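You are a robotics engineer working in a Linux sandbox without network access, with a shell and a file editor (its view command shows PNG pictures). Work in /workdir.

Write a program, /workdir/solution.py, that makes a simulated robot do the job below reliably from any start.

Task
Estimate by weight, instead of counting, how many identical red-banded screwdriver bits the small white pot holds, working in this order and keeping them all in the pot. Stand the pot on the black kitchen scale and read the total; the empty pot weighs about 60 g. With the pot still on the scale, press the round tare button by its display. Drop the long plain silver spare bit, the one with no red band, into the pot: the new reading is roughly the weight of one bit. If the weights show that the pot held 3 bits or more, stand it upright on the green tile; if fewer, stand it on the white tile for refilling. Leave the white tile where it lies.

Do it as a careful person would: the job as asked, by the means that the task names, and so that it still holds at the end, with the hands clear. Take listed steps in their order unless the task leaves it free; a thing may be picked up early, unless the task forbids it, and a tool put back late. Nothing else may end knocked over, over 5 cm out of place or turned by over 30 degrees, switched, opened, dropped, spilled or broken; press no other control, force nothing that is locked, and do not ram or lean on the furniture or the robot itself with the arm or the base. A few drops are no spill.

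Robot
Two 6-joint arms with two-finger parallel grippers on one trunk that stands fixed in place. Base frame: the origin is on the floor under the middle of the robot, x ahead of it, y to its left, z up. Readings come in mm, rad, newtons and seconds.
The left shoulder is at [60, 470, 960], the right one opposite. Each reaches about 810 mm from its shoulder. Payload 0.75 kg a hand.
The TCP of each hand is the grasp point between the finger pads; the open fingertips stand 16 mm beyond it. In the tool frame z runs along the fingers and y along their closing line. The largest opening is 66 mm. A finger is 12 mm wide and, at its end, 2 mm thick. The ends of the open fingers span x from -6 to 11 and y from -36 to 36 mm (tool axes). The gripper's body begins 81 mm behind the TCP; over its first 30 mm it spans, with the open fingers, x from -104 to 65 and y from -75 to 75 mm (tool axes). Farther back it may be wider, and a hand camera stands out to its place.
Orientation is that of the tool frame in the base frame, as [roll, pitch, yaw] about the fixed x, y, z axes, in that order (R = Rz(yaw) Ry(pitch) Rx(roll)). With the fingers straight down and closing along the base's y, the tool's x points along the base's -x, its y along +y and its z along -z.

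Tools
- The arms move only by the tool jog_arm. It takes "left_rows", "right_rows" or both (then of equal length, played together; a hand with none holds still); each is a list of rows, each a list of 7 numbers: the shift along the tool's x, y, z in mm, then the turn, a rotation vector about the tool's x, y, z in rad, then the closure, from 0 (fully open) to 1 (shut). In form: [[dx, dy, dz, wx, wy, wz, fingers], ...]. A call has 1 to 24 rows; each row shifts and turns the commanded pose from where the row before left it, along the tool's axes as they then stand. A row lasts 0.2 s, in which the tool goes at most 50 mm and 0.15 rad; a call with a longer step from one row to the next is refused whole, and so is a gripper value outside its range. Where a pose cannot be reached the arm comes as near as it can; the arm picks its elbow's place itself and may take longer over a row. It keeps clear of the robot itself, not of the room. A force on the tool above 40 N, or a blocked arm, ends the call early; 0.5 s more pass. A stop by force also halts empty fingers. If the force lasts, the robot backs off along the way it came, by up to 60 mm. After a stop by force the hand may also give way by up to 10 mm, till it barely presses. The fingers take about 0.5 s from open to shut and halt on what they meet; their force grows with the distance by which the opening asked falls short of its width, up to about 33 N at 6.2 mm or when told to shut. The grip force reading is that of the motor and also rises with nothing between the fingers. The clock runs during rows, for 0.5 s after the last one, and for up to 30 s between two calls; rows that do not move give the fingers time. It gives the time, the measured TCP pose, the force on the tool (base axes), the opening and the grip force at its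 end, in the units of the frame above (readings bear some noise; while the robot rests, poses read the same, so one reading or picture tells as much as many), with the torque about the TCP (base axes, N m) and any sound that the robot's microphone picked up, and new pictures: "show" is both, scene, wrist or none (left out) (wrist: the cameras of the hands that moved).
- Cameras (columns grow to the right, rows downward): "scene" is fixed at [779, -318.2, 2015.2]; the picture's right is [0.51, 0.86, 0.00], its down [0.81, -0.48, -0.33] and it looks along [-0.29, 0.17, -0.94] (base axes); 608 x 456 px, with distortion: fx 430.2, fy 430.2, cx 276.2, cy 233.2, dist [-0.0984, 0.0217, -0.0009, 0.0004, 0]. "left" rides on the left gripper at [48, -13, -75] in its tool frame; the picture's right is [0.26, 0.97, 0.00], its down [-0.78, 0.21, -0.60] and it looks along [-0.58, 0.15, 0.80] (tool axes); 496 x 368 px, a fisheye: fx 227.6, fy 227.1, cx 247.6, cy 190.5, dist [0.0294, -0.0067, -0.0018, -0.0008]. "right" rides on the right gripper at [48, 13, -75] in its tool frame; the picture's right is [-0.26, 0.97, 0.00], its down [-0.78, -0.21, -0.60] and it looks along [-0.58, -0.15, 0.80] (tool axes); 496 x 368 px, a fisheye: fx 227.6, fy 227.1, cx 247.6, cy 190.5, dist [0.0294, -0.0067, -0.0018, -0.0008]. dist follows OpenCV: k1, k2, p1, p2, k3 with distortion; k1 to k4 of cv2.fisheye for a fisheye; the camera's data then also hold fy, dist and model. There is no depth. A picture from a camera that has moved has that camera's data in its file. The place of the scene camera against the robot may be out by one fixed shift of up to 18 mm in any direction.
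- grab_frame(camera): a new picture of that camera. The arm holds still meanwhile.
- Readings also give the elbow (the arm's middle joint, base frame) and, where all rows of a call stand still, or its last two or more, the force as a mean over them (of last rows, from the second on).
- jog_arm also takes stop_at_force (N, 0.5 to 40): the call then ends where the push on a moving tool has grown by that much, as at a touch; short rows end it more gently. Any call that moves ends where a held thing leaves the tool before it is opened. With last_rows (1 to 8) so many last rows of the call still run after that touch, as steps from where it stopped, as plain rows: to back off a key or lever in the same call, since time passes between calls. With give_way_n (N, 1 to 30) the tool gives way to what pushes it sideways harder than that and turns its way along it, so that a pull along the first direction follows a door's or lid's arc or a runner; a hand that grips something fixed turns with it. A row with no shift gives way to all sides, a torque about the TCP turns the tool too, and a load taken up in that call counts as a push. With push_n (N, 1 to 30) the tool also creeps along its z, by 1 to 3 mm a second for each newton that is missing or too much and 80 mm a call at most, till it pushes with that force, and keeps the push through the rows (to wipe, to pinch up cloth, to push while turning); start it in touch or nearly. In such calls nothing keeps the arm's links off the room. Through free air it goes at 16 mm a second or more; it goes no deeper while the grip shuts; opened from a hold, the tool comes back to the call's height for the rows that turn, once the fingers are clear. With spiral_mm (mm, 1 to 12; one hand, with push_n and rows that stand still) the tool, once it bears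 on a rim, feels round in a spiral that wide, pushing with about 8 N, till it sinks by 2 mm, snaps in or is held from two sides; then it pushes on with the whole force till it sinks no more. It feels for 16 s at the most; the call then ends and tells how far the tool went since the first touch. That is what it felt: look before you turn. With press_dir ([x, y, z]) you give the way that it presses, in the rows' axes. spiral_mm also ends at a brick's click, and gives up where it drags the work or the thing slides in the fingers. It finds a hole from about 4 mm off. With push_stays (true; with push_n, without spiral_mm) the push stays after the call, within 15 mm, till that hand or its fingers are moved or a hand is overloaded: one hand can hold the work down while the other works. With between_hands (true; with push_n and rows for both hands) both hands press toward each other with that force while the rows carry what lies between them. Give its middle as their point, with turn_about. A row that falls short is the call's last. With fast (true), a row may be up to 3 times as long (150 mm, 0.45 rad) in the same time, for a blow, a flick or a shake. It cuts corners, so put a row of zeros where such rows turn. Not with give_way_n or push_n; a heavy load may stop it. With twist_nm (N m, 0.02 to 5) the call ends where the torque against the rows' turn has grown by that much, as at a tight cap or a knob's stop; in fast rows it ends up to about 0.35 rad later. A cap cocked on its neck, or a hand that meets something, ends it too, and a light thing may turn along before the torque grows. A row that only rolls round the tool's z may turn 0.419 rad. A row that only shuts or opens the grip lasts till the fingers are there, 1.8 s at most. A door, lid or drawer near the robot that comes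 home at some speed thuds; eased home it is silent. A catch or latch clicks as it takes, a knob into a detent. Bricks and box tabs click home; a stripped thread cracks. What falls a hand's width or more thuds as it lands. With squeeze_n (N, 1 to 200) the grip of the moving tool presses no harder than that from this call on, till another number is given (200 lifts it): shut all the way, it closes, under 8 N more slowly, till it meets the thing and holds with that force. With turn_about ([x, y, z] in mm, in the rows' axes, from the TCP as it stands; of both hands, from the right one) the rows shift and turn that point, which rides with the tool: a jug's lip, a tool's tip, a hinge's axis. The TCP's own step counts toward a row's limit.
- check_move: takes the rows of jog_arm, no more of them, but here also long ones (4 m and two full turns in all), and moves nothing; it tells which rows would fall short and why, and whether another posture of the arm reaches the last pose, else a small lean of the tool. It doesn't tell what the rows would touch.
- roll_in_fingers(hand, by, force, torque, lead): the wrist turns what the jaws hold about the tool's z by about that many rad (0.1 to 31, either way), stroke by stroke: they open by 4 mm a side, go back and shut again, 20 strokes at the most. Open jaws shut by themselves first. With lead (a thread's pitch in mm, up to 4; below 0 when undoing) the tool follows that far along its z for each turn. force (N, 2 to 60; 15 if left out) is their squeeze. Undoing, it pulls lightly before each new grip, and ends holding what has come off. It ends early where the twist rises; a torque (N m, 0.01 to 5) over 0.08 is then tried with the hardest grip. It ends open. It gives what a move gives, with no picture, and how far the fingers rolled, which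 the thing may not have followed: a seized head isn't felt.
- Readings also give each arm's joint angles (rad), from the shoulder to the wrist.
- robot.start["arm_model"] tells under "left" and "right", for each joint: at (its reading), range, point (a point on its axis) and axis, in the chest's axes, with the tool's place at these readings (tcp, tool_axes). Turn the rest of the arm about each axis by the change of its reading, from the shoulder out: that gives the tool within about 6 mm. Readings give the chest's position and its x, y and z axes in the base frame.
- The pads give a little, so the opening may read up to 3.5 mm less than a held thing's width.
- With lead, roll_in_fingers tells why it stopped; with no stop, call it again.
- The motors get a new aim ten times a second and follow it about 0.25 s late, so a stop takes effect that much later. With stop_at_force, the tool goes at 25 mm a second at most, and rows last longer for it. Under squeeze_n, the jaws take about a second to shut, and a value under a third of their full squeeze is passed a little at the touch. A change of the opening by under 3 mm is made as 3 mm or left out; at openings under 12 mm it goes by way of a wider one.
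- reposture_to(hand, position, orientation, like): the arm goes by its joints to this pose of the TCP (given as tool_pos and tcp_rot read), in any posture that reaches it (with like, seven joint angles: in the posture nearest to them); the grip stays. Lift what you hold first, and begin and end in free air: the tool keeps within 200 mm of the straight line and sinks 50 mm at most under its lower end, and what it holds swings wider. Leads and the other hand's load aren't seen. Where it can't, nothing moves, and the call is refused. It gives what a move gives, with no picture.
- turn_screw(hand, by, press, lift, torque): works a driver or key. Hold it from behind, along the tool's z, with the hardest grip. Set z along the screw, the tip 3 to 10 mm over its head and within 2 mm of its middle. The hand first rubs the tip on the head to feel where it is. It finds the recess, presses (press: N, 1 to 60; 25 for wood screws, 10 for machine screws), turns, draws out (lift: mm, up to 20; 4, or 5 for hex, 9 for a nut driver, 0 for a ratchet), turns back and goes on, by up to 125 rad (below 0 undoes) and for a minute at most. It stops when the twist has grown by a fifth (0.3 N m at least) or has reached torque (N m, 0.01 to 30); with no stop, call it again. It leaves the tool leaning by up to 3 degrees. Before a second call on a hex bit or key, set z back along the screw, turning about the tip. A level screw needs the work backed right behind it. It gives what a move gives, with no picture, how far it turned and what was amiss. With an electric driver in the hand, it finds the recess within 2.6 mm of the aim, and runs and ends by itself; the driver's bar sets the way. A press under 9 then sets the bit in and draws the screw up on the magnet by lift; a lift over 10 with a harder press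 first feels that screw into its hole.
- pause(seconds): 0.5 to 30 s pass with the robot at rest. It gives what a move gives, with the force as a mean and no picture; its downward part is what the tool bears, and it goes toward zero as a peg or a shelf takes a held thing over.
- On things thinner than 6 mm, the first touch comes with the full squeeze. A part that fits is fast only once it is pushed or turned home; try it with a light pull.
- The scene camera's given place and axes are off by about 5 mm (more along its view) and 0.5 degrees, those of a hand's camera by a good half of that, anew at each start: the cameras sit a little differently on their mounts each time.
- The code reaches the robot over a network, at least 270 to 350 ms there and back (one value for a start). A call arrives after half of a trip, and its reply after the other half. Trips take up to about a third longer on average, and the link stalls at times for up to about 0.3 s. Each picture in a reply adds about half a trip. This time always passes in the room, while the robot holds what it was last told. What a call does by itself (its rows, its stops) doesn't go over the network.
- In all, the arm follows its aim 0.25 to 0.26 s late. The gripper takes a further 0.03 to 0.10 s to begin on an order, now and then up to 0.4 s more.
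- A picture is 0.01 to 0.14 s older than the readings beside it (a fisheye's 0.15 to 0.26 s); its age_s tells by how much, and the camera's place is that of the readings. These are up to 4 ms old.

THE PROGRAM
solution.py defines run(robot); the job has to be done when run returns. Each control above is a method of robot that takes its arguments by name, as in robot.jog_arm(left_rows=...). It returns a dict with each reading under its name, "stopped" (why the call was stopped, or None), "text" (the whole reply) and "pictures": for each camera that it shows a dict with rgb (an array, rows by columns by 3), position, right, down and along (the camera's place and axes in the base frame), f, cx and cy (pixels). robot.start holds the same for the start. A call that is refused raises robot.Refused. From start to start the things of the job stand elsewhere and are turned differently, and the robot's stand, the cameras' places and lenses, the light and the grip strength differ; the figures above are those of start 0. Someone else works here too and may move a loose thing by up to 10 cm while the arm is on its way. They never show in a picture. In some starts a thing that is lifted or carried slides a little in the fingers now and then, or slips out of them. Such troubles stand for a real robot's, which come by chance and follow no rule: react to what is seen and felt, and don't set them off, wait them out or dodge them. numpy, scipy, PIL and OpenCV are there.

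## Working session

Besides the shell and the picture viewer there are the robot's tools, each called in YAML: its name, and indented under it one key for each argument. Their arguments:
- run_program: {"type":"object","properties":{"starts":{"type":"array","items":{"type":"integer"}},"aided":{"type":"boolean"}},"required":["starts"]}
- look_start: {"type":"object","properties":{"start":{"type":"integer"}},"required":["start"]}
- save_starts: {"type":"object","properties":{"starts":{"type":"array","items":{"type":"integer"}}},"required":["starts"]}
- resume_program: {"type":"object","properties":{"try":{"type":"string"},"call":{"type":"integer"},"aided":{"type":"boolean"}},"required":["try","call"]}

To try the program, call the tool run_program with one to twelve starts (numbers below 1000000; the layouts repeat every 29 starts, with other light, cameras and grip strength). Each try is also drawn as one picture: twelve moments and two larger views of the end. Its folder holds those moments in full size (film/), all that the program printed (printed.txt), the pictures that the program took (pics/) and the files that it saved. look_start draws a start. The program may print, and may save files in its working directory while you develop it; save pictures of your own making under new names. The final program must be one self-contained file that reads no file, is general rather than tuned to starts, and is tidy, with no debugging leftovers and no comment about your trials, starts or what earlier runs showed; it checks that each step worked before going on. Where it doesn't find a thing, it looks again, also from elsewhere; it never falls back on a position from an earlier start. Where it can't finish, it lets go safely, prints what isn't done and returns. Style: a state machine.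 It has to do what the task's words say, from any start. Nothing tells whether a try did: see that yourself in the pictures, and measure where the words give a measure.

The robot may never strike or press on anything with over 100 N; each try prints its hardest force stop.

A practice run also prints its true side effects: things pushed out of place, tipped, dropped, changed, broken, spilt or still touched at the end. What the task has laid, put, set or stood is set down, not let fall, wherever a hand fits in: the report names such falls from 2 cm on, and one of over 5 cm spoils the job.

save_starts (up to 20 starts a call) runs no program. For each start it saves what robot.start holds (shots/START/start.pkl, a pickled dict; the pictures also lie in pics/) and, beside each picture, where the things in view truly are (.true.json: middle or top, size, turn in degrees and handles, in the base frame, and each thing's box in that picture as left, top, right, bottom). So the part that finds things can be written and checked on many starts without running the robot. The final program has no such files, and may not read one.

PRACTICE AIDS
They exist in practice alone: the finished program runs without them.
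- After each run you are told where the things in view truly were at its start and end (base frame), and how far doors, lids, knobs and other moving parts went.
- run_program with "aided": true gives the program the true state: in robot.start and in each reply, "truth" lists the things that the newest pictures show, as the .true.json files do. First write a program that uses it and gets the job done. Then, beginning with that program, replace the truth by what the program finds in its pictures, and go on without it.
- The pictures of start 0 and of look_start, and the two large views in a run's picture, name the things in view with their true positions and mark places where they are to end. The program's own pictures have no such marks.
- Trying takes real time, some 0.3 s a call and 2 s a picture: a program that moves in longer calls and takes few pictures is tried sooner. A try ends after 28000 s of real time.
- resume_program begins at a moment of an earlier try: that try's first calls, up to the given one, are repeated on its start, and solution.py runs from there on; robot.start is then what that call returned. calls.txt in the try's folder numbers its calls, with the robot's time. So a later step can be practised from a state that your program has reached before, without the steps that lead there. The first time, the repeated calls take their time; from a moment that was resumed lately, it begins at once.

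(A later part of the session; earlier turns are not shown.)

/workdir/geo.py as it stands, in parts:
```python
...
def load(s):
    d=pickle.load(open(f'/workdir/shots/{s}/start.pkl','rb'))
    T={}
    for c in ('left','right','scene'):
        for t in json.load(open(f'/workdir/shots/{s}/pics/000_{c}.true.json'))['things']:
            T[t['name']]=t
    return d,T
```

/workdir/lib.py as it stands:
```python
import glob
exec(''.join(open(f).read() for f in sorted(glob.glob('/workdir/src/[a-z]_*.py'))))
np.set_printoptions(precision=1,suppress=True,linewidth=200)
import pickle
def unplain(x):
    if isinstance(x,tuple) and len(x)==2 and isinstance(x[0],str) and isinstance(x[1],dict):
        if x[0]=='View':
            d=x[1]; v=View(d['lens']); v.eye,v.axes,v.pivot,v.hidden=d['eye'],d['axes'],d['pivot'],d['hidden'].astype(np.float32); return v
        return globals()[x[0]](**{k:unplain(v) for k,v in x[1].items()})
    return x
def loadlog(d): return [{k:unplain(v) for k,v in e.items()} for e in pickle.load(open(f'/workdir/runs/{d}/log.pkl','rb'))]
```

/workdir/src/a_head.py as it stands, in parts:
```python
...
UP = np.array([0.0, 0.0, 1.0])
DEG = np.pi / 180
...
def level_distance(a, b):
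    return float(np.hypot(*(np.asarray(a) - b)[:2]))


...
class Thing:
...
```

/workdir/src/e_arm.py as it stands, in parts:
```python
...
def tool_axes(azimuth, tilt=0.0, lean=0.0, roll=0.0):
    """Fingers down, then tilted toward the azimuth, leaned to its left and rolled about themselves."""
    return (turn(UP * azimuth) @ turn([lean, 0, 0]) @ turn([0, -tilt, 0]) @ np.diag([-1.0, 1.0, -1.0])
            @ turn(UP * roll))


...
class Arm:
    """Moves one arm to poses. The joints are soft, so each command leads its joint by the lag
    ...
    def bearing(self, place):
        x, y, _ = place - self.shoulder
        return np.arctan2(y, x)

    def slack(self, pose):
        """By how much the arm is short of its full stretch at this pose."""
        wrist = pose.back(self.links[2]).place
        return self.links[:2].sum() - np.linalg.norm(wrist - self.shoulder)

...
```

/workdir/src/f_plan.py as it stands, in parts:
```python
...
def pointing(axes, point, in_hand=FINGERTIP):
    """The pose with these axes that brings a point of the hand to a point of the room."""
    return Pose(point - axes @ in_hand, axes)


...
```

run_program:
  starts: [1,2,0]
  aided: true

```text
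start 1: the program ran to its end; ended at 209 s after 104 calls; force stops 0; side effects: none; picture: runs/011_start1/film.png
truly, at the start (base frame, mm): glue pot middle [607.0, -244.0, 885.0], turned 74.0 degrees; kitchen scale pan top [620.0, -54.0, 878.0], turned 180.0 degrees; kitchen scale tare button middle [565.0, 50.0, 879.0], slid to -0.0 (shut 0.0, open 2.0); long driver bit middle [547.0, -345.0, 863.0], turned -147.0 degrees; green subway tile middle [638.0, 149.0, 864.0], turned -164.0 degrees; white subway tile middle [630.0, -460.0, 864.0], turned -8.0 degrees; driver bit middle [595.0, -245.0, 873.0], turned 74.0 degrees; kitchen scale middle [620.0, -36.0, 869.0], turned 180.0 degrees; driver bit middle [606.0, -248.0, 873.0], turned 74.0 degrees; driver bit middle [616.0, -251.0, 873.0], turned 74.0 degrees
truly, at the end (base frame, mm): glue pot middle [639.0, 149.0, 893.0], turned 105.0 degrees; kitchen scale pan top [620.0, -54.0, 878.0], turned 180.0 degrees; kitchen scale tare button middle [565.0, 50.0, 879.0], slid to -0.0 (shut 0.0, open 2.0); long driver bit middle [637.0, 144.0, 884.0], turned -111.0 degrees; green subway tile middle [638.0, 149.0, 864.0], turned -164.0 degrees; white subway tile middle [630.0, -460.0, 864.0], turned -8.0 degrees; patched panel middle [620.0, 630.0, 869.0], turned -90.0 degrees
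truly, parts that move: kitchen scale tare button slides from 0 (shut) to 2 (open) mm: -0 at the start, -0 to 2 on the way, -0 at the end; trim bench middle drawer slides from 0 (shut) to 360 (open) mm: 0 at the start, 0 to 0 on the way, 0 at the end; trim bench right drawer slides from 0 (shut) to 360 (open) mm: 0 at the start, 0 to 0 on the way, 0 at the end
[75] The pot with its bits weighs 126 g.
[167] One bit weighs 11 g, so the pot held about 6 bits.
[202] The pot stands on the green tile.
[209] Done.

start 2: the program ran to its end; ended at 219 s after 120 calls; force stops 0; side effects: none; picture: runs/011_start2/film.png
truly, at the start (base frame, mm): glue pot middle [656.0, -337.0, 885.0], turned 8.0 degrees; kitchen scale pan top [620.0, -150.0, 878.0], turned 180.0 degrees; kitchen scale tare button middle [565.0, -46.0, 879.0], slid to -0.0 (shut 0.0, open 2.0); long driver bit middle [558.0, -380.0, 863.0], turned -61.0 degrees; green subway tile middle [703.0, 246.0, 864.0], turned 76.0 degrees; white subway tile middle [597.0, -466.0, 864.0], turned 1.0 degrees; driver bit middle [650.0, -327.0, 873.0], turned 8.0 degrees; driver bit middle [651.0, -338.0, 873.0], turned 8.0 degrees; driver bit middle [653.0, -349.0, 873.0], turned 8.0 degrees; driver bit middle [651.0, -338.0, 867.0], turned 8.0 degrees; driver bit middle [653.0, -349.0, 867.0], turned 8.0 degrees; kitchen scale middle [620.0, -132.0, 869.0], turned 180.0 degrees
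truly, at the end (base frame, mm): glue pot middle [706.0, 244.0, 893.0], turned 48.0 degrees; kitchen scale pan top [620.0, -150.0, 878.0], turned 180.0 degrees; kitchen scale tare button middle [565.0, -46.0, 879.0], slid to -0.0 (shut 0.0, open 2.0); long driver bit middle [698.0, 244.0, 881.0], turned 57.0 degrees; green subway tile middle [703.0, 246.0, 864.0], turned 76.0 degrees; white subway tile middle [597.0, -466.0, 864.0], turned 1.0 degrees; patched panel middle [620.0, 480.0, 869.0], turned -90.0 degrees
truly, parts that move: kitchen scale tare button slides from 0 (shut) to 2 (open) mm: -0 at the start, -0 to 2 on the way, -0 at the end; trim bench middle drawer slides from 0 (shut) to 360 (open) mm: 0 at the start, 0 to 0 on the way, 0 at the end; trim bench right drawer slides from 0 (shut) to 360 (open) mm: 0 at the start, 0 to 0 on the way, 0 at the end; trim bench left drawer slides from 0 (shut) to 360 (open) mm: 0 at the start, 0 to 0 on the way, 0 at the end
[58] The pot with its bits weighs 126 g.
[130] One bit weighs 11 g, so the pot held about 6 bits.
[212] The pot stands on the green tile.
[218] Done.

start 0: the program ran to its end; ended at 541 s after 252 calls; force stops 0; side effects: none; picture: runs/011_start0/film.png
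truly, at the start (base frame, mm): glue pot middle [608.0, -70.0, 885.0], turned -51.0 degrees; kitchen scale pan top [620.0, 115.0, 878.0], turned 180.0 degrees; kitchen scale tare button middle [565.0, 219.0, 879.0], slid to -0.0 (shut 0.0, open 2.0); long driver bit middle [532.0, -221.0, 863.0], turned 104.0 degrees; green subway tile middle [632.0, 408.0, 864.0], turned 65.0 degrees; white subway tile middle [624.0, -375.0, 864.0], turned -8.0 degrees; kitchen scale middle [620.0, 133.0, 869.0], turned 180.0 degrees; driver bit middle [597.0, -73.0, 873.0], turned -51.0 degrees; driver bit middle [605.0, -66.0, 873.0], turned -51.0 degrees; driver bit middle [614.0, -60.0, 873.0], turned -51.0 degrees
truly, at the end (base frame, mm): glue pot middle [591.0, 93.0, 903.0], turned -32.0 degrees; kitchen scale pan top [620.0, 115.0, 878.0], turned 180.0 degrees; kitchen scale tare button middle [565.0, 219.0, 879.0], slid to -0.0 (shut 0.0, open 2.0); long driver bit middle [559.0, -214.0, 863.0], turned 114.0 degrees; green subway tile middle [632.0, 408.0, 864.0], turned 65.0 degrees; white subway tile middle [624.0, -375.0, 864.0], turned -8.0 degrees
truly, parts that move: kitchen scale tare button slides from 0 (shut) to 2 (open) mm: -0 at the start, -0 to 2 on the way, -0 at the end; trim bench middle drawer slides from 0 (shut) to 360 (open) mm: 0 at the start, 0 to 0 on the way, 0 at the end; trim bench right drawer slides from 0 (shut) to 360 (open) mm: 0 at the start, 0 to 0 on the way, 0 at the end
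[99] The pot with its bits weighs 126 g.
[162] Setback while trying to drop the spare bit into the pot: there is no way to reach into the pot.
[223] Setback while trying to drop the spare bit into the pot: there is no way to reach into the pot.
[286] Setback while trying to drop the spare bit into the pot: there is no way to reach into the pot.
[350] Setback while trying to drop the spare bit into the pot: there is no way to reach into the pot.
[411] Setback while trying to drop the spare bit into the pot: there is no way to reach into the pot.
[471] STOP right stopped in row 1 (right hand): the held thing left the tool; the commanded pose is now the measured one el 1.05 w 0.0 [-21.4, -12.6, -0.4]
[471] Setback while trying to drop the spare bit into the pot: the right arm was stopped: stopped in row 1 (right hand): the held thing left the tool; the commanded pose is now the measured one.
[531] Setback while trying to drop the spare bit into the pot: there is no way to reach into the pot.
[540] Not done: drop the spare bit into the pot; read the weight of one bit; stand the pot on its tile.
```

```bash
cd /workdir && sed -n 1,125p runs/011_start0/detail.txt | cut -c1-190
```

```text
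  SEARCH 0 scene scale [611.8 124.5 860.4] [620. 133. 860.]
  SEARCH 0 scene green tile [622.3 400.4 860. ] [632. 408. 860.]
  SEARCH 0 scene white tile [ 617.2 -383.9  860.8] [ 624. -375.  860.]
  SEARCH 0 scene pot [598.2 -78.2 860.2] [608. -70. 860.]
  SEARCH 1 scene bit [ 524.  -229.8  860. ] [ 532. -221.  859.]
      #5 r move [537.1  52.6 980.3] err [-1.3  0.6 -0.3] el 0.91 tilt 52 F 29 w 66.1
  FIT 2 take_over scale sup 0.96 0.96 step [-0.9 24.4 -4.8] cam [ 5.2  4.9 -2.6] true [-9.1 15.8 -4.3] tilt 0
      #7 r move [529.9 -70.  977.8] err [0.4 1.3 1.7] el 1.20 tilt 37 F 22 w 66.1
  FIT 3 grip_pot pot sup 0.96 1.00 step [ 5.8 -7.8 -3.2] cam [-0.4  1.3  0.1] true [-4.9  8.3 -3. ] tilt 0
      #9 r move [553.4 -58.8 941.2] err [-1.9 -0.9 -2.1] el 1.14 tilt 37 F 18 w 42.0
  FIT 4 grip_pot pot sup 0.91 0.90 step [-0.3  1.7  0.4] cam [-0.4  1.2 -0.1] true [-5.2 10.  -2.6] tilt 0
      #11 r move [573.6 -36.5 903.4] err [-1.4 -0.6 -1.3] el 0.96 tilt 37 F 29 w 42.0
  FIT 5 grip_pot pot sup 0.89 0.79 step [-0.1  1.8  0.3] cam [-0.   1.2 -0.1] true [-5.2 11.8 -2.3] tilt 0
      #14 r move [571.9 -36.1 938.6] err [-0.8  0.1 -1.1] el 0.90 tilt 37 F 11 w 3.5
  FIT 6 bring_pot pot sup 0.85 0.57 step [-2.4  0.5  0.6] cam [-0.   4.1  1.1] true [-4.4 11.4 -1.4] tilt 3
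      #16 r move [516.7   7.  937.9] err [2.8 1.1 2.9] el 0.87 tilt 35 F 11 w 3.5
  FIT 7 bring_pot pot sup 0.82 0.58 step [-0.7  0.1 -0.8] cam [-0.3  0.8  0.2] true [-3.7  9.2 -1.8] tilt 1
  FIT 8 carry_pot scale sup 0.80 0.19 step [ 3.1 -0.1  1.1] cam [-0.3  0.2  0.5] true [-5.9 15.8 -3.2] tilt 0
      #19 r move [517.3   7.  913.6] err [-2.5 -0.4 -4.9] el 0.93 tilt 33 F 9 w 3.5
      #20 r lower_to_touch [517.3   7.  905.6] err [-1.3 -0.6 -2.4] el 0.94 tilt 33 F 9 w 3.5
      #21 r lower_to_touch [517.3   7.  901.6] err [-0.7  0.   0.3] el 0.95 tilt 34 F 7 w 3.5
      #22 r lower_to_touch [517.3   7.  897.6] err [-0.1  0.8  3.5] el 0.95 tilt 34 F 13 w 3.5
      #25 r move [501.  -16.5 939.1] err [0.2 0.9 4.2] el 1.08 tilt 34 F 27 w 42.3
      #26 r move [487.5 -36.7 980.6] err [1.  1.4 2. ] el 1.15 tilt 34 F 26 w 66.1
  FIT 9 carry_pot pot sup 0.97 1.00 step [-0.9 -4.2 -1.2] cam [-0.2  1.5  1.4] true [-4.8  7.  -4.6] tilt 0
  FIT 10 refresh scale sup 0.95 0.71 step [ 3.7 -4.1 -1.6] cam [1.  0.5 1.2] true [-5.4 11.7 -5.9] tilt 0
      #29 r move [485.8 -39.5 990. ] err [ 0.1  0.4 -0.6] el 1.15 tilt 34 F 15 w 66.1
      #30 r move [ 300.2 -540.  1120.2] err [-0.4  2.3 -3.7] el 1.74 tilt 0 F 14 w 66.1
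      #31 l move [ 575.4  177.  1015.7] err [ 0.9 -1.7 -1.1] el 0.86 tilt 22 F 30 w 66.1
  FIT 11 take_over scale sup 0.99 0.78 step [ 8.4 -4.9  1. ] cam [ 2.2 -3.5 -1.2] true [ 3.   6.8 -4.9] tilt 0
      #33 l move [481.3   9.3 972.9] err [ 0.2 -0.1  0.3] el 1.14 tilt 37 F 23 w 66.1
  FIT 12 grip_pot pot sup 0.99 1.00 step [10.1  3.1  0.6] cam [ 0.4  1.1 -0.1] true [ 5.3 10.1 -4. ] tilt 0
      #35 l move [506.   -6.7 938.2] err [0.8 0.9 3. ] el 1.09 tilt 40 F 24 w 42.0
  FIT 13 grip_pot pot sup 0.98 0.90 step [ 1.5 -0.   0.6] cam [ 0.3  1.  -0. ] true [ 6.9 10.  -3.4] tilt 0
      #37 l move [526.2 -31.6 902.2] err [-0.9  2.3 -0.1] el 0.90 tilt 40 F 31 w 42.0
  FIT 14 grip_pot pot sup 0.83 0.78 step [ 0.4 -0.3  0.7] cam [-0.   0.9  0. ] true [ 7.3  9.8 -2.7] tilt 0
      #40 l move [525.2 -29.6 939.1] err [ -2.9   2.1 -10.6] el 0.83 tilt 38 F 11 w 5.2
  FIT 15 bring_pot pot sup 0.76 0.66 step [-1.4  1.2  0.6] cam [ 0.9  1.5 -1.7] true [ 7.4  8.8 -2.1] tilt 0
      #42 l move [566.7  78.5 938.6] err [ 0.9 -1.3 -6. ] el 1.10 tilt 37 F 29 w 5.2
  FIT 16 bring_pot pot sup 0.72 0.63 step [-0.3 -0.1 -0.3] cam [ 0.2  0.5 -0.1] true [ 4.9  9.2 -1.3] tilt 1
  FIT 17 carry_pot scale sup 0.96 0.18 step [ 1.3  1.8 -0. ] cam [-0.3  0.4 -0.2] true [ 4.4  8.6 -4.9] tilt 0
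      #45 l move [567.1  78.4 927. ] err [ 0.8 -0.4 -1.6] el 1.11 tilt 36 F 10 w 5.2
      #46 l lower_to_touch [567.1  78.4 919. ] err [ 1.9 -0.5  2.9] el 1.11 tilt 37 F 8 w 5.2
      #47 l lower_to_touch [567.1  78.4 915. ] err [ 2.3 -0.8  5.8] el 1.12 tilt 37 F 10 w 5.2
      #50 l move [548.5  98.6 960.5] err [0.1 1.  3.8] el 1.25 tilt 38 F 25 w 42.3
      #51 l move [ 528.6  118.4 1000. ] err [ 0.1 -0.2  2.7] el 1.33 tilt 38 F 22 w 66.1
  FIT 18 carry_pot pot sup 1.00 1.00 step [-2.5  0.5 -2. ] cam [0.5 1.1 0. ] true [ 3.1  9.9 -3.9] tilt 0
  FIT 19 refresh scale sup 0.87 0.54 step [1.8 2.1 0.6] cam [-0.1 -0.1 -0.2] true [ 4.9  8.9 -4.3] tilt 0
      #54 l move [613.6 232.7 945.3] err [ 0.7  3.2 -0.7] el 0.90 tilt 19 F 5 w 66.1
  FIT 20 read_scale scale sup 0.97 0.53 step [-1.2 -3.9  1. ] cam [-0.2 -0.  -0. ] true [ 3.6  5.  -3.3] tilt 0
  OCR 0.96 3.48 126
      #56 l move [609.4 228.5 954.7] err [-1.4 -0.1 -2.5] el 0.83 tilt 19 F 6 w 66.1
  FIT 21 read_scale scale sup 1.00 0.49 step [-1.9 -2.6 -0.4] cam [-0.1  0.1  0. ] true [ 2.9  6.2 -4.8] tilt 0
  OCR 0.96 3.77 126
[99] The pot with its bits weighs 126 g.
      #58 l move [560.6 231.5 952.2] err [-1.2  0.2 -2.2] el 0.98 tilt 9 F 8 w 66.1
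  FIT 22 press_button scale sup 0.99 0.82 step [-2.9 -3.2  2.6] cam [-0.2  0.3  0.4] true [ 2.   5.6 -1.7] tilt 0
      #61 l move [566.4 223.3 917.7] err [-0.6  1.7 -5.2] el 1.01 tilt 9 F 11 w 0.0
      #62 l move [566.4 223.3 904.7] err [-0.5  2.7 -2.4] el 1.05 tilt 10 F 8 w 0.0
      #63 l reach [566.4 223.3 904.7] err [-1.4  0.  -6.4] el 1.04 tilt 9 F 26 w 0.0
      #64 l reach [566.4 223.3 904.7] err [-0.1  0.7  0.1] el 1.03 tilt 10 F 9 w 0.0
      #65 l lower_to_touch [566.4 223.3 896.7] err [0.3 1.5 1.3] el 1.03 tilt 9 F 7 w 0.0
NOTE ['heard: click']
      #66 l lower_to_touch [566.4 223.3 892.7] err [1.2 2.  3.5] el 1.04 tilt 10 F 28 w 0.0
      #67 l lower_to_touch [566.4 223.3 888.7] err [1.5 2.1 6.2] el 1.05 tilt 10 F 24 w 0.0
      #68 l move [557.  227.8 954.8] err [-2.  -0.8 -1.5] el 0.99 tilt 9 F 10 w 0.0
      #69 l move [610.1 229.5 947.9] err [-5.   3.7 -6.6] el 0.92 tilt 18 F 27 w 66.1
  FIT 23 read_scale scale sup 0.98 0.61 step [ 1.2 -0.5 -0.8] cam [-0.1 -0.1  0. ] true [ 3.2  5.2 -2.5] tilt 0
  OCR 0.97 4.23 0
      #71 l move [605.8 225.3 957.4] err [-2.5  0.4 -1.7] el 0.83 tilt 18 F 10 w 66.1
  FIT 24 read_scale scale sup 1.00 0.51 step [ 0.9  0.4 -3.5] cam [-0.3  0.2  0. ] true [ 2.9  6.  -5.2] tilt 0
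  OCR 0.97 4.13 0
      #73 l move [591.9 226.  990. ] err [ 0.7  2.1 -0.3] el 0.80 tilt 18 F 10 w 66.1
      #74 l move [ 300.2  540.  1120.2] err [ 1.5 -2.8  0.5] el 1.70 tilt 0 F 15 w 66.1
      #75 r move [ 519.8 -207.3  950.7] err [ 0.4 -1.6 -4.4] el 1.21 tilt 9 F 8 w 66.1
  FIT 25 grip_bit bit sup 0.42 0.97 step [ 12. -15.   0.] cam [0. 0. 0.] true [3.1 0.6 1. ] tilt 1
      #77 r move [ 534.1 -216.7  951. ] err [ 0.4 -1.4 -0.5] el 0.87 tilt 0 F 32 w 66.1
  FIT 26 grip_bit bit sup 0.43 0.95 step [ 2.2 -0.8  0. ] cam [0. 0. 0.] true [ 5.3 -0.1  1. ] tilt 1
      #79 r move [ 536.4 -217.5  911. ] err [-1.  -1.1 -1.3] el 0.98 tilt 0 F 9 w 66.1
  FIT 27 grip_bit bit sup 0.40 0.94 step [-2.   1.8  0. ] cam [0. 0. 0.] true [3.3 1.6 1. ] tilt 1
      #82 r move [ 534.4 -215.7  886. ] err [ 0.1  0.  -1. ] el 1.03 tilt 0 F 5 w 21.7
      #83 r lower_to_touch [ 534.4 -215.7  877. ] err [-0.2  0.6 -1.1] el 1.04 tilt 0 F 8 w 21.7
      #84 r lower_to_touch [ 534.4 -215.7  873. ] err [0.  0.6 2.6] el 1.04 tilt 0 F 11 w 21.3
      #85 r lower_to_touch [ 534.4 -215.7  869. ] err [0.4 0.6 6.5] el 1.04 tilt 0 F 14 w 20.6
      #87 r move [ 537.6 -214.5  884.4] err [ 3.1  0.6 -0.6] el 1.00 tilt 1 F 9 w 4.5
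      #88 r lower_to_touch [ 537.6 -214.5  876.4] err [ 2.   0.5 -0.9] el 1.03 tilt 1 F 29 w 4.5
      #89 r lower_to_touch [ 537.6 -214.5  872.4] err [2.6 1.1 3. ] el 1.04 tilt 1 F 27 w 4.5
      #90 r lower_to_touch [ 537.6 -214.5  868.4] err [2.7 1.1 7. ] el 1.05 tilt 2 F 23 w 4.5
[162] Setback while trying to drop the spare bit into the pot: there is no way to reach into the pot.
      #92 r move [ 538.1 -214.9  990. ] err [-0.6  0.7  0.4] el 0.77 tilt 3 F 28 w 18.5
      #93 r move [ 300.2 -540.  1120.2] err [-0.7 -0.4  0.4] el 1.71 tilt 0 F 15 w 65.8
      #94 l move [610.1 229.5 947.9] err [-2.2  2.9 -9. ] el 0.90 tilt 18 F 30 w 66.1
  FIT 28 read_scale scale sup 0.98 0.58 step [ 0.9 -0.3 -1. ] cam [-0.2 -0.   0. ] true [ 2.9  5.3 -2.7] tilt 0
  OCR 0.97 4.36 0
      #96 l move [605.8 225.3 957.4] err [ 0.9  2.2 -6.4] el 0.81 tilt 18 F 25 w 66.1
  FIT 29 read_scale scale sup 1.00 0.50 step [ 1.   0.2 -3. ] cam [-0.3  0.1  0. ] true [ 3.   5.9 -4.7] tilt 0
  OCR 0.97 3.95 0
      #98 l move [593.8 227.4 990. ] err [-0.5  0.7  1.8] el 0.78 tilt 18 F 11 w 66.1
      #99 l move [ 300.2  540.  1120.2] err [ 0.2 -1.8 -3.1] el 1.72 tilt 0 F 14 w 66.1
  SEARCH 30 scene bit [ 532.2 -203.5  860. ] [ 541. -219.  859.]
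      #101 r move [ 529.7 -206.3  950.7] err [0.7 1.2 1.4] el 1.12 tilt 10 F 8 w 65.8
  FIT 31 grip_bit bit sup 0.44 0.96 step [ 10.5 -14.2   0. ] cam [0. 0. 0.] true [1.8 1.2 1. ] tilt 1
      #103 r move [ 541.6 -214.1  951. ] err [-0.7 -0.3 -4.4] el 0.81 tilt 0 F 35 w 65.8
  FIT 32 grip_bit bit sup 0.41 0.94 step [ 3.  -0.8  0. ] cam [0. 0. 0.] true [4.8 0.5 1. ] tilt 1
      #105 r move [ 544.6 -214.9  911. ] err [ 0.7 -0.8  0.2] el 0.90 tilt 0 F 9 w 65.8
  FIT 33 grip_bit bit sup 0.38 0.94 step [-1.2  1.   0. ] cam [0. 0. 0.] true [3.5 1.5 1. ] tilt 1
      #108 r move [ 543.4 -213.9  886. ] err [-1.3  0.5  1.6] el 0.96 tilt 0 F 10 w 22.0
      #109 r lower_to_touch [ 543.4 -213.9  877. ] err [-1.2  0.1  3. ] el 0.98 tilt 0 F 9 w 22.0
      #110 r lower_to_touch [ 543.4 -213.9  873. ] err [-0.6 -0.7  2.7] el 0.99 tilt 0 F 11 w 22.0
      #111 r lower_to_touch [ 543.4 -213.9  869. ] err [-0.3 -0.6  6.5] el 0.99 tilt 0 F 13 w 21.3
      #113 r move [ 545.1 -213.4  884.5] err [ 2.6 -0.7  1.9] el 0.95 tilt 1 F 10 w 5.2
      #114 r lower_to_touch [ 545.1 -213.4  876.5] err [ 2.1 -0.9  1.2] el 0.97 tilt 1 F 8 w 5.2
      #115 r lower_to_touch [ 545.1 -213.4  872.5] err [ 2.3 -0.7  2.9] el 0.98 tilt 1 F 23 w 5.2
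      #116 r lower_to_touch [ 545.1 -213.4  868.5] err [ 2.7 -0.5  7. ] el 0.98 tilt 1 F 14 w 5.2
[223] Setback while trying to drop the spare bit into the pot: there is no way to reach into the pot.
      #118 r move [ 545.6 -214.5  990. ] err [1.1 2.1 7.6] el 0.63 tilt 3 F 34 w 19.2
      #119 r move [ 300.2 -540.  1120.2] err [ 1.3  2.2 -1.5] el 1.72 tilt 1 F 15 w 66.1
      #120 l move [610.1 229.5 947.9] err [-2.8 -1.6 -1.4] el 0.89 tilt 19 F 22 w 66.1
  FIT 34 read_scale scale sup 0.99 0.59 step [ 1.2 -0.2 -1.1] cam [-0.2 -0.1  0. ] true [ 3.3  5.4 -2.8] tilt 0
  OCR 0.97 4.74 0
      #122 l move [605.8 225.3 957.4] err [1.9 4.  3.2] el 0.82 tilt 19 F 9 w 66.1
  FIT 35 read_scale scale sup 1.00 0.51 step [ 1.2  0.9 -3. ] cam [-0.  -0.1  0. ] true [ 3.3  6.5 -4.7] tilt 0
  OCR 0.97 4.12 0
      #124 l move [597.4 229.6 990. ] err [-1.2  2.2 -5.4] el 0.82 tilt 19 F 10 w 66.1
      #125 l move [ 300.2  540.  1120.2] err [-2.   0.8  1.4] el 1.70 tilt 1 F 16 w 66.1
```

View /workdir/runs/011_start2/film.png

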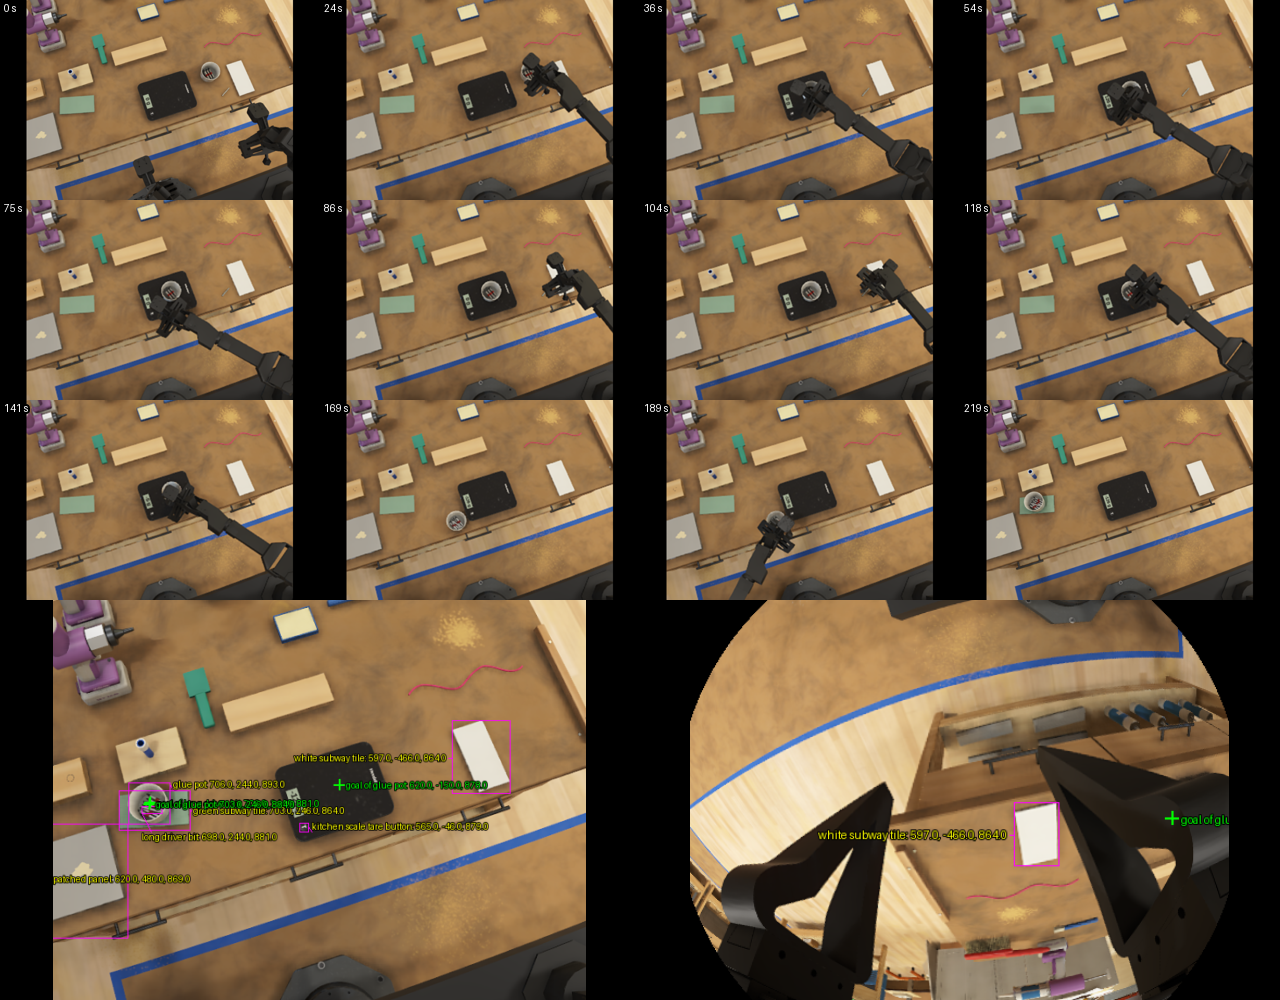

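```bash
cd /workdir && cat > /tmp/t1.py <<'E'
from lib import *
from geo import load
class R:
    def __init__(s,S): s.start=S
S,T=load(0); arm=Arm(R(S),'right'); print(arm.shoulder,arm.links,arm.limits)
pot=Thing('pot',np.array([593.,102,874]))
print(level_distance(pot.place,arm.shoulder))
for tilt in range(40,80,5):
    print(tilt,[round(arm.slack(pointing(tool_axes(arm.bearing(pot.place),tilt*DEG),pot.place+UP*h))) for h in (40,50,60,70,80)])
import glob,json
for s in range(29):
    S,T=load(s)
    t={x['name']:x for x in T} if isinstance(T,list) else T
    print(s,[(k[:9],np.round(t[k]['centre'][:2]),round(t[k]['yaw'])) for k in('kitchen scale','glue pot','long driver bit','green subway tile','white subway tile') if k in t])
E
PYTHONPATH=. python /tmp/t1.py | sed 's/array//g'
```

```text
Traceback (most recent call last):
  File "/tmp/t1.py", line 1, in <module>
    from lib import *
  File "/workdir/lib.py", line 2, in <module>
    exec(''.join(open(f).read() for f in sorted(glob.glob('/workdir/src/[a-z]_*.py'))))
    ~~~~^^^^^^^^^^^^^^^^^^^^^^^^^^^^^^^^^^^^^^^^^^^^^^^^^^^^^^^^^^^^^^^^^^^^^^^^^^^^^^^
  File "<string>", line 13, in <module>
ModuleNotFoundError: No module named 'cv2'
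```

```bash
cd /workdir && sed -n '/The pot with/,$p' runs/011_start2/detail.txt | cut -c1-170
```

```text
[58] The pot with its bits weighs 126 g.
      #32 r move [535.9 -69.1 944.2] err [-1.2  0.7 -0.4] el 1.10 tilt 31 F 23 w 66.0
  FIT 13 press_button scale sup 1.00 0.64 step [ 2.3 -0.8  0.1] cam [-0.1 -0.  -0.1] true [ 0.5 -0.8 -3.9] tilt 0
      #35 r move [561.7 -50.  914.8] err [-1.   0.6 -0.2] el 0.90 tilt 31 F 31 w 0.0
      #36 r move [561.7 -50.  901.8] err [ 0.2  0.  -4. ] el 0.91 tilt 30 F 7 w 0.0
NOTE ['heard: click']
      #37 r lower_to_touch [561.7 -50.  893.8] err [ 0.2 -0.5  3.9] el 0.94 tilt 31 F 33 w 0.0
NOTE ['heard: click']
      #38 r lower_to_touch [561.7 -50.  889.8] err [0.2 0.  5.8] el 0.94 tilt 31 F 12 w 0.0
      #39 r lower_to_touch [561.7 -50.  885.8] err [0.5 0.2 9.7] el 0.94 tilt 31 F 13 w 0.0
      #40 r move [538.1 -69.9 944.2] err [ 1.1 -1.1  0.5] el 1.09 tilt 31 F 29 w 0.0
      #41 r move [588.3 -70.9 957. ] err [ 1.2  1.7 -0.2] el 0.79 tilt 34 F 32 w 65.8
  FIT 14 read_scale scale sup 0.97 0.52 step [ 0.6  0.3 -0.3] cam [ 0.  -0.1 -0. ] true [ 1.1 -0.5 -4.2] tilt 0
  OCR 0.97 4.58 0
      #43 r move [594.5 -89.9 962.7] err [ 3.1 -2.3  1.7] el 0.82 tilt 37 F 28 w 65.8
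  FIT 15 read_scale scale sup 1.00 0.51 step [-1.   0.7  0.6] cam [ 0.4 -0.3 -0. ] true [-0.5 -0.1 -3.2] tilt 0
  OCR 0.98 4.36 0
      #45 r move [ 554.2 -385.2  950.7] err [-0.9  2.5  0.7] el 1.36 tilt 10 F 6 w 65.8
  FIT 16 grip_bit bit sup 0.44 0.97 step [-1.5  4.5  0. ] cam [0. 0. 0.] true [-1.5 -0.   1. ] tilt 1
  FIT 17 refresh white tile sup 1.00 0.80 step [-0.1  4.9 -0.8] cam [-0.2 -0.1 -0.2] true [-1.3  0.  -0.3] tilt 0
      #48 r move [ 558.3 -383.4  951. ] err [ 0.5 -0.8  2.3] el 1.11 tilt 0 F 8 w 65.8
  FIT 18 grip_bit bit sup 0.53 0.97 step [ 2.2 -0.8  0. ] cam [0. 0. 0.] true [ 0.7 -0.8  1. ] tilt 1
      #50 r move [ 560.5 -384.1  911. ] err [ 0.7 -0.1  0.3] el 1.18 tilt 0 F 7 w 65.8
  FIT 19 grip_bit bit sup 0.58 0.94 step [-0.5  0.2  0. ] cam [0. 0. 0.] true [ 0.2 -0.5  1. ] tilt 1
      #53 r move [ 560.  -383.9  886. ] err [ 0.9 -1.5  1. ] el 1.23 tilt 0 F 8 w 22.1
      #54 r lower_to_touch [ 560.  -383.9  877. ] err [ 1.4 -1.4  1.7] el 1.24 tilt 0 F 9 w 22.1
      #55 r lower_to_touch [ 560.  -383.9  873. ] err [ 1.6 -1.3  2.8] el 1.24 tilt 0 F 19 w 22.1
      #56 r lower_to_touch [ 560.  -383.9  869. ] err [ 2.  -1.2  6.8] el 1.24 tilt 0 F 22 w 22.6
      #59 r move [ 616.4 -150.1  962.5] err [ 1.4 -1.1  3.2] el 0.88 tilt 31 F 31 w 5.1
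  FIT 20 drop_bit pot sup 0.99 0.89 step [0.7 0.  0.4] cam [-0.9  1.1  0. ] true [-2.1 -2.3 -0.9] tilt 0
      #61 r move [ 617.  -150.   962.9] err [ 0.6 -0.7  1.5] el 0.88 tilt 31 F 8 w 5.1
      #62 r move [ 617.1 -150.   934.9] err [-1.2 -0.2  0.8] el 0.97 tilt 31 F 9 w 5.1
      #64 r move [ 617.1 -150.   962.9] err [0.7 0.1 0.3] el 0.87 tilt 31 F 9 w 14.1
      #65 r move [588.3 -70.9 957. ] err [-0.  -1.9  0. ] el 0.82 tilt 34 F 26 w 66.0
  FIT 21 read_scale scale sup 0.98 0.52 step [0.  0.3 0.1] cam [ 0.  -0.2 -0. ] true [ 0.5 -0.5 -3.8] tilt 0
  OCR 0.96 5.90 11
      #67 r move [594.5 -89.9 962.7] err [-0.4 -1.9 -0.6] el 0.84 tilt 36 F 28 w 66.0
  FIT 22 read_scale scale sup 1.00 0.51 step [-1.1  0.3  0.9] cam [ 0.3 -0.3 -0. ] true [-0.6 -0.5 -2.9] tilt 0
  OCR 0.97 6.06 11
[130] One bit weighs 11 g, so the pot held about 6 bits.
      #69 r move [ 548.7 -157.9  991.4] err [2.3 1.3 2.2] el 1.44 tilt 41 F 22 w 66.0
  FIT 23 grip_pot pot sup 1.00 1.00 step [-0.4  0.8 -2.3] cam [-0.7  0.8 -0. ] true [-2.5 -1.5 -3.1] tilt 0
      #71 r move [ 569.4 -140.2  957.1] err [ 0.5 -1.2 -1.9] el 1.37 tilt 40 F 19 w 42.0
  FIT 24 grip_pot pot sup 0.99 0.90 step [1.  0.8 0.9] cam [-0.7  0.6 -0. ] true [-1.5 -0.7 -2.2] tilt 0
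      #73 r move [ 594.6 -119.9  921.4] err [-1.2 -1.8 -1.5] el 1.24 tilt 40 F 22 w 42.0
  FIT 25 grip_pot pot sup 0.84 0.78 step [0.5 0.3 0.6] cam [ 0.4  0.6 -0. ] true [-1.  -0.4 -1.6] tilt 0
      #76 r move [ 594.3 -120.7  937.9] err [-0.2  0.2 -2.6] el 1.21 tilt 40 F 11 w 4.3
  FIT 26 bring_pot pot sup 0.84 0.59 step [-2.9 -0.4  0.2] cam [0.8 3.8 2.3] true [-1.2  0.4 -0.5] tilt 4
      #78 r move [518.   44.  937.8] err [ 0.2  1.  -1.9] el 0.68 tilt 38 F 37 w 4.3
  FIT 27 bring_pot pot sup 0.85 0.58 step [-0.1  0.2  0.1] cam [-0.3  0.3 -0.1] true [-0.2 -1.9  0. ] tilt 1
  FIT 28 carry_pot scale sup 0.95 0.44 step [ 0.7 -0.6  0.4] cam [-0.1 -0.2 -0.1] true [ 1.2 -1.4 -3.4] tilt 0
      #81 r move [519.2  43.3 913.3] err [-0.5 -1.2 -5.6] el 0.74 tilt 37 F 7 w 4.3
      #82 r lower_to_touch [519.2  43.3 905.3] err [ 0.9 -0.5 -1.2] el 0.74 tilt 37 F 5 w 4.3
      #83 r lower_to_touch [519.2  43.3 901.3] err [ 0.7 -0.9  2.1] el 0.77 tilt 38 F 37 w 4.3
      #84 r lower_to_touch [519.2  43.3 897.3] err [ 1.5 -0.3  6. ] el 0.77 tilt 38 F 13 w 4.3
      #87 r move [505.5  17.3 942.1] err [2.2 0.3 2.8] el 0.95 tilt 38 F 30 w 42.3
      #88 r move [492.8  -5.8 980.3] err [ 1.4 -0.3  5. ] el 1.08 tilt 39 F 27 w 66.0
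  FIT 29 carry_pot pot sup 1.00 1.00 step [-1.7 -2.1 -1.9] cam [-1.1  0.6  0.5] true [-2.7 -2.  -2.7] tilt 0
  FIT 30 refresh scale sup 0.97 0.60 step [-0.7  0.6 -0.4] cam [-0.  -0.2 -0. ] true [ 0.6 -0.8 -3.8] tilt 0
      #91 r move [492.2  -9.3 990. ] err [-0.6 -1.2  1. ] el 1.10 tilt 39 F 30 w 66.0
      #92 r move [ 300.1 -539.9 1120.1] err [ 1.9 -0.4  0.9] el 1.70 tilt 0 F 14 w 66.0
      #93 l move [544.4 -42.3 976. ] err [-0.6  0.7 -0.8] el 0.94 tilt 52 F 29 w 66.0
  FIT 31 take_over scale sup 0.93 0.93 step [0.2 0.8 2.4] cam [-2.4  2.3  2.9] true [ 0.8  0.  -1.4] tilt 0
      #95 l move [663.1 262.1 963.7] err [-0.4  0.9  0.3] el 0.86 tilt 28 F 28 w 66.0
  FIT 32 carry_pot green tile sup 1.00 1.00 step [ 1.  -2.2 -2.1] cam [-0.1  0.2  0. ] true [-0.1  0.5 -1.2] tilt 0
      #97 l move [483.5  43.6 974.8] err [ 0.3 -2.5  2.1] el 1.31 tilt 37 F 20 w 66.0
  FIT 33 grip_pot pot sup 0.93 1.00 step [0.2 4.8 2. ] cam [ 0.8  1.1 -0.1] true [-2.4  2.9 -0.7] tilt 0
      #99 l move [499.8  28.4 943.5] err [-1.1 -1.3  0.8] el 1.25 tilt 37 F 21 w 42.0
  FIT 34 grip_pot pot sup 0.96 0.90 step [ 1.  -0.7  0.3] cam [0.4 1.  0. ] true [-1.4  2.2 -0.4] tilt 0
      #101 l move [519.4   5.4 905.6] err [-0.1 -2.4  1.4] el 1.11 tilt 38 F 24 w 42.0
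  FIT 35 grip_pot pot sup 0.79 0.82 step [ 0.9 -0.3  0.5] cam [0.3 0.8 0. ] true [-0.5  1.9  0.1] tilt 0
      #104 l move [519.4   2.5 941.2] err [-3.5  1.  -5.7] el 1.05 tilt 37 F 10 w 3.4
  FIT 36 bring_pot pot sup 0.79 0.60 step [-2.7 -2.9  1. ] cam [-1.2  4.   0.8] true [-2.2  1.5  2.2] tilt 4
      #106 l move [684.3 216.1 940.3] err [-0.9 -0.7 -1.9] el 0.79 tilt 35 F 33 w 3.4
  FIT 37 bring_pot pot sup 0.64 0.58 step [ 0.7  0.  -0. ] cam [-0.3 -0.5  0.6] true [-0.2  0.9  2. ] tilt 2
  FIT 38 carry_pot green tile sup 1.00 0.72 step [-0.4  0.6  0.5] cam [ 0.1  0.2 -0. ] true [-0.4  1.  -0.7] tilt 0
      #109 l move [682.9 216.7 922.7] err [-0.7 -0.1 -6.3] el 0.86 tilt 35 F 37 w 3.4
      #110 l reach [682.9 216.7 922.7] err [0.5 1.  0.1] el 0.85 tilt 35 F 10 w 3.4
      #111 l lower_to_touch [682.9 216.7 914.7] err [-0.3  1.5  1.2] el 0.89 tilt 36 F 15 w 3.4
      #112 l lower_to_touch [682.9 216.7 910.7] err [ 1.5 -0.7  4.8] el 0.88 tilt 36 F 30 w 3.4
      #115 l move [661.  230.3 956.3] err [-0.2  1.3  0.1] el 1.04 tilt 37 F 29 w 42.4
      #116 l move [638.1 246.2 992.4] err [-0.1 -1.2 -0.1] el 1.14 tilt 37 F 25 w 66.0
  FIT 39 carry_pot pot sup 0.74 1.00 step [-3.   0.2 -1.3] cam [-0.2  0.4 -0.1] true [-1.7  1.2  0.7] tilt 0
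  FIT 40 refresh green tile sup 1.00 0.70 step [ 0.5 -0.3 -0.1] cam [-0.1  0.1  0.1] true [ 0.   0.8 -0.8] tilt 0
[212] The pot stands on the green tile.
      #119 l move [638.  245.  992.3] err [-0.4  0.4  0.2] el 1.14 tilt 37 F 23 w 66.0
      #120 l move [ 300.1  540.1 1120.1] err [0.6 0.9 0.6] el 1.71 tilt 0 F 15 w 66.0
[218] Done.
```

```bash
cd /workdir && cp /tmp/t1.py t1.py && python t1.py | sed 's/array//g'
```

```text
[  60.2 -470.   960.2] [305.9 300.  199.7] [[-3.1  3.1]
 [-1.8  1.2]
 [ 0.   3.1]
 [-3.1  3.1]
 [-1.8  2.2]
 [-3.1  3.1]]
781.7031661698703
40 [-51, -53, -55, -58, -60]
45 [-35, -37, -39, -41, -43]
50 [-20, -22, -24, -26, -28]
55 [-7, -8, -10, -11, -13]
60 [6, 4, 3, 2, 0]
65 [16, 15, 14, 13, 11]
70 [25, 24, 23, 22, 21]
75 [31, 31, 31, 30, 29]
0 [('kitchen s', ([620., 133.]), 180), ('glue pot', ([608., -70.]), -51), ('long driv', ([ 532., -221.]), 104), ('green sub', ([632., 408.]), 65), ('white sub', ([ 624., -375.]), -8)]
1 [('kitchen s', ([620., -36.]), 180), ('glue pot', ([ 607., -244.]), 74), ('long driv', ([ 547., -345.]), -147), ('green sub', ([638., 149.]), -164), ('white sub', ([ 630., -460.]), -8)]
2 [('kitchen s', ([ 620., -132.]), 180), ('glue pot', ([ 656., -337.]), 8), ('long driv', ([ 558., -380.]), -61), ('green sub', ([703., 246.]), 76), ('white sub', ([ 597., -466.]), 1)]
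3 [('kitchen s', ([620., -23.]), -180), ('glue pot', ([ 702., -208.]), -45), ('long driv', ([ 643., -292.]), 156), ('green sub', ([613., 195.]), -138), ('white sub', ([ 574., -504.]), 30)]
4 [('kitchen s', ([620., -60.]), 180), ('glue pot', ([ 680., -285.]), 116), ('long driv', ([ 562., -340.]), -17), ('green sub', ([621., 177.]), 178), ('white sub', ([ 670., -580.]), 13)]
5 [('kitchen s', ([620., -97.]), -180), ('glue pot', ([ 634., -276.]), -6), ('long driv', ([ 557., -318.]), 133), ('green sub', ([674., 282.]), -113), ('white sub', ([ 646., -465.]), -117)]
6 [('kitchen s', ([620., -65.]), -180), ('glue pot', ([ 692., -239.]), -101), ('long driv', ([ 534., -274.]), -76), ('green sub', ([681., 160.]), 75), ('white sub', ([ 601., -433.]), 91)]
7 [('kitchen s', ([620., 132.]), 180), ('glue pot', ([567., -33.]), 179), ('long driv', ([ 536., -185.]), -143), ('green sub', ([622., 335.]), 95), ('white sub', ([ 686., -412.]), 71)]
8 [('kitchen s', ([620., -42.]), -180), ('glue pot', ([ 568., -218.]), 166), ('long driv', ([ 512., -308.]), 121), ('green sub', ([563., 342.]), -23), ('white sub', ([ 578., -403.]), -15)]
9 [('kitchen s', ([620., -80.]), 180), ('glue pot', ([ 681., -244.]), 2), ('long driv', ([ 522., -278.]), 26), ('green sub', ([665., 279.]), 59), ('white sub', ([ 621., -547.]), 156)]
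10 [('glue pot', ([ 680., -300.]), -20), ('long driv', ([ 560., -368.]), -4), ('green sub', ([624., 177.]), 3), ('white sub', ([ 569., -503.]), 113)]
11 [('kitchen s', ([ 620., -119.]), -180), ('glue pot', ([ 633., -319.]), 55), ('long driv', ([ 521., -347.]), 24), ('green sub', ([642., 162.]), -176), ('white sub', ([ 597., -476.]), 85)]
12 [('kitchen s', ([620., -75.]), 180), ('glue pot', ([ 689., -262.]), -107), ('long driv', ([ 523., -393.]), -161), ('green sub', ([655., 327.]), -22), ('white sub', ([ 656., -419.]), 24)]
13 [('kitchen s', ([620., -66.]), 180), ('glue pot', ([ 662., -247.]), 133), ('long driv', ([ 525., -304.]), 80), ('green sub', ([637., 301.]), -123), ('white sub', ([ 564., -497.]), 90)]
14 [('kitchen s', ([620., -70.]), 180), ('glue pot', ([ 600., -240.]), -90), ('long driv', ([ 521., -313.]), 160), ('green sub', ([575., 271.]), -132), ('white sub', ([ 698., -397.]), -106)]
15 [('kitchen s', ([620., -79.]), 180), ('glue pot', ([ 621., -247.]), 174), ('long driv', ([ 509., -289.]), 83), ('green sub', ([568., 145.]), 95), ('white sub', ([ 619., -398.]), 124)]
16 [('kitchen s', ([620., -60.]), -180), ('glue pot', ([ 610., -269.]), -31), ('long driv', ([ 521., -410.]), -81), ('green sub', ([674., 300.]), -49), ('white sub', ([ 678., -424.]), 54)]
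17 [('kitchen s', ([620., -67.]), 180), ('glue pot', ([ 656., -268.]), -52), ('long driv', ([ 523., -419.]), 137), ('green sub', ([608., 210.]), 151), ('white sub', ([ 602., -608.]), -179)]
18 [('kitchen s', ([620., -49.]), 180), ('glue pot', ([ 695., -235.]), 65), ('long driv', ([ 507., -321.]), -78), ('green sub', ([629., 195.]), 120), ('white sub', ([ 657., -491.]), 95)]
19 [('kitchen s', ([620., -30.]), 180), ('glue pot', ([ 580., -207.]), 149), ('long driv', ([ 556., -362.]), 151), ('green sub', ([665., 163.]), -16), ('white sub', ([ 607., -559.]), 148)]
20 [('kitchen s', ([620., -62.]), 180), ('glue pot', ([ 635., -289.]), -147), ('long driv', ([ 536., -330.]), 69), ('green sub', ([539., 170.]), -84), ('white sub', ([ 627., -443.]), -157)]
21 [('kitchen s', ([620., -29.]), -180), ('glue pot', ([ 605., -217.]), -177), ('long driv', ([ 575., -331.]), -115), ('green sub', ([658., 184.]), 176), ('white sub', ([ 614., -469.]), -7)]
22 [('glue pot', ([ 617., -355.]), 36), ('long driv', ([ 516., -395.]), -102), ('green sub', ([657., 188.]), -178), ('white sub', ([ 654., -510.]), 119)]
23 [('glue pot', ([ 653., -329.]), -17), ('long driv', ([ 568., -426.]), 23), ('green sub', ([589., 204.]), -52), ('white sub', ([ 723., -604.]), -89)]
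24 [('kitchen s', ([ 620., -186.]), 180), ('glue pot', ([ 619., -381.]), -90), ('long driv', ([ 538., -460.]), -123), ('green sub', ([611., 193.]), -169), ('white sub', ([ 670., -530.]), -33)]
25 [('kitchen s', ([620., -56.]), 180), ('glue pot', ([ 658., -293.]), -123), ('long driv', ([ 540., -340.]), -78), ('green sub', ([602., 209.]), -174), ('white sub', ([ 611., -599.]), -111)]
26 [('kitchen s', ([620., -63.]), 180), ('glue pot', ([ 725., -239.]), 76), ('long driv', ([ 593., -293.]), -134), ('green sub', ([685., 153.]), -1), ('white sub', ([ 562., -403.]), -178)]
27 [('kitchen s', ([ 620., -128.]), 180), ('glue pot', ([ 646., -300.]), -76), ('long driv', ([ 521., -320.]), -24), ('green sub', ([536., 248.]), 95), ('white sub', ([ 596., -530.]), -30)]
28 [('kitchen s', ([620., -56.]), -180), ('glue pot', ([ 694., -270.]), -29), ('long driv', ([ 574., -315.]), -86), ('green sub', ([621., 153.]), 21), ('white sub', ([ 613., -421.]), 9)]
```

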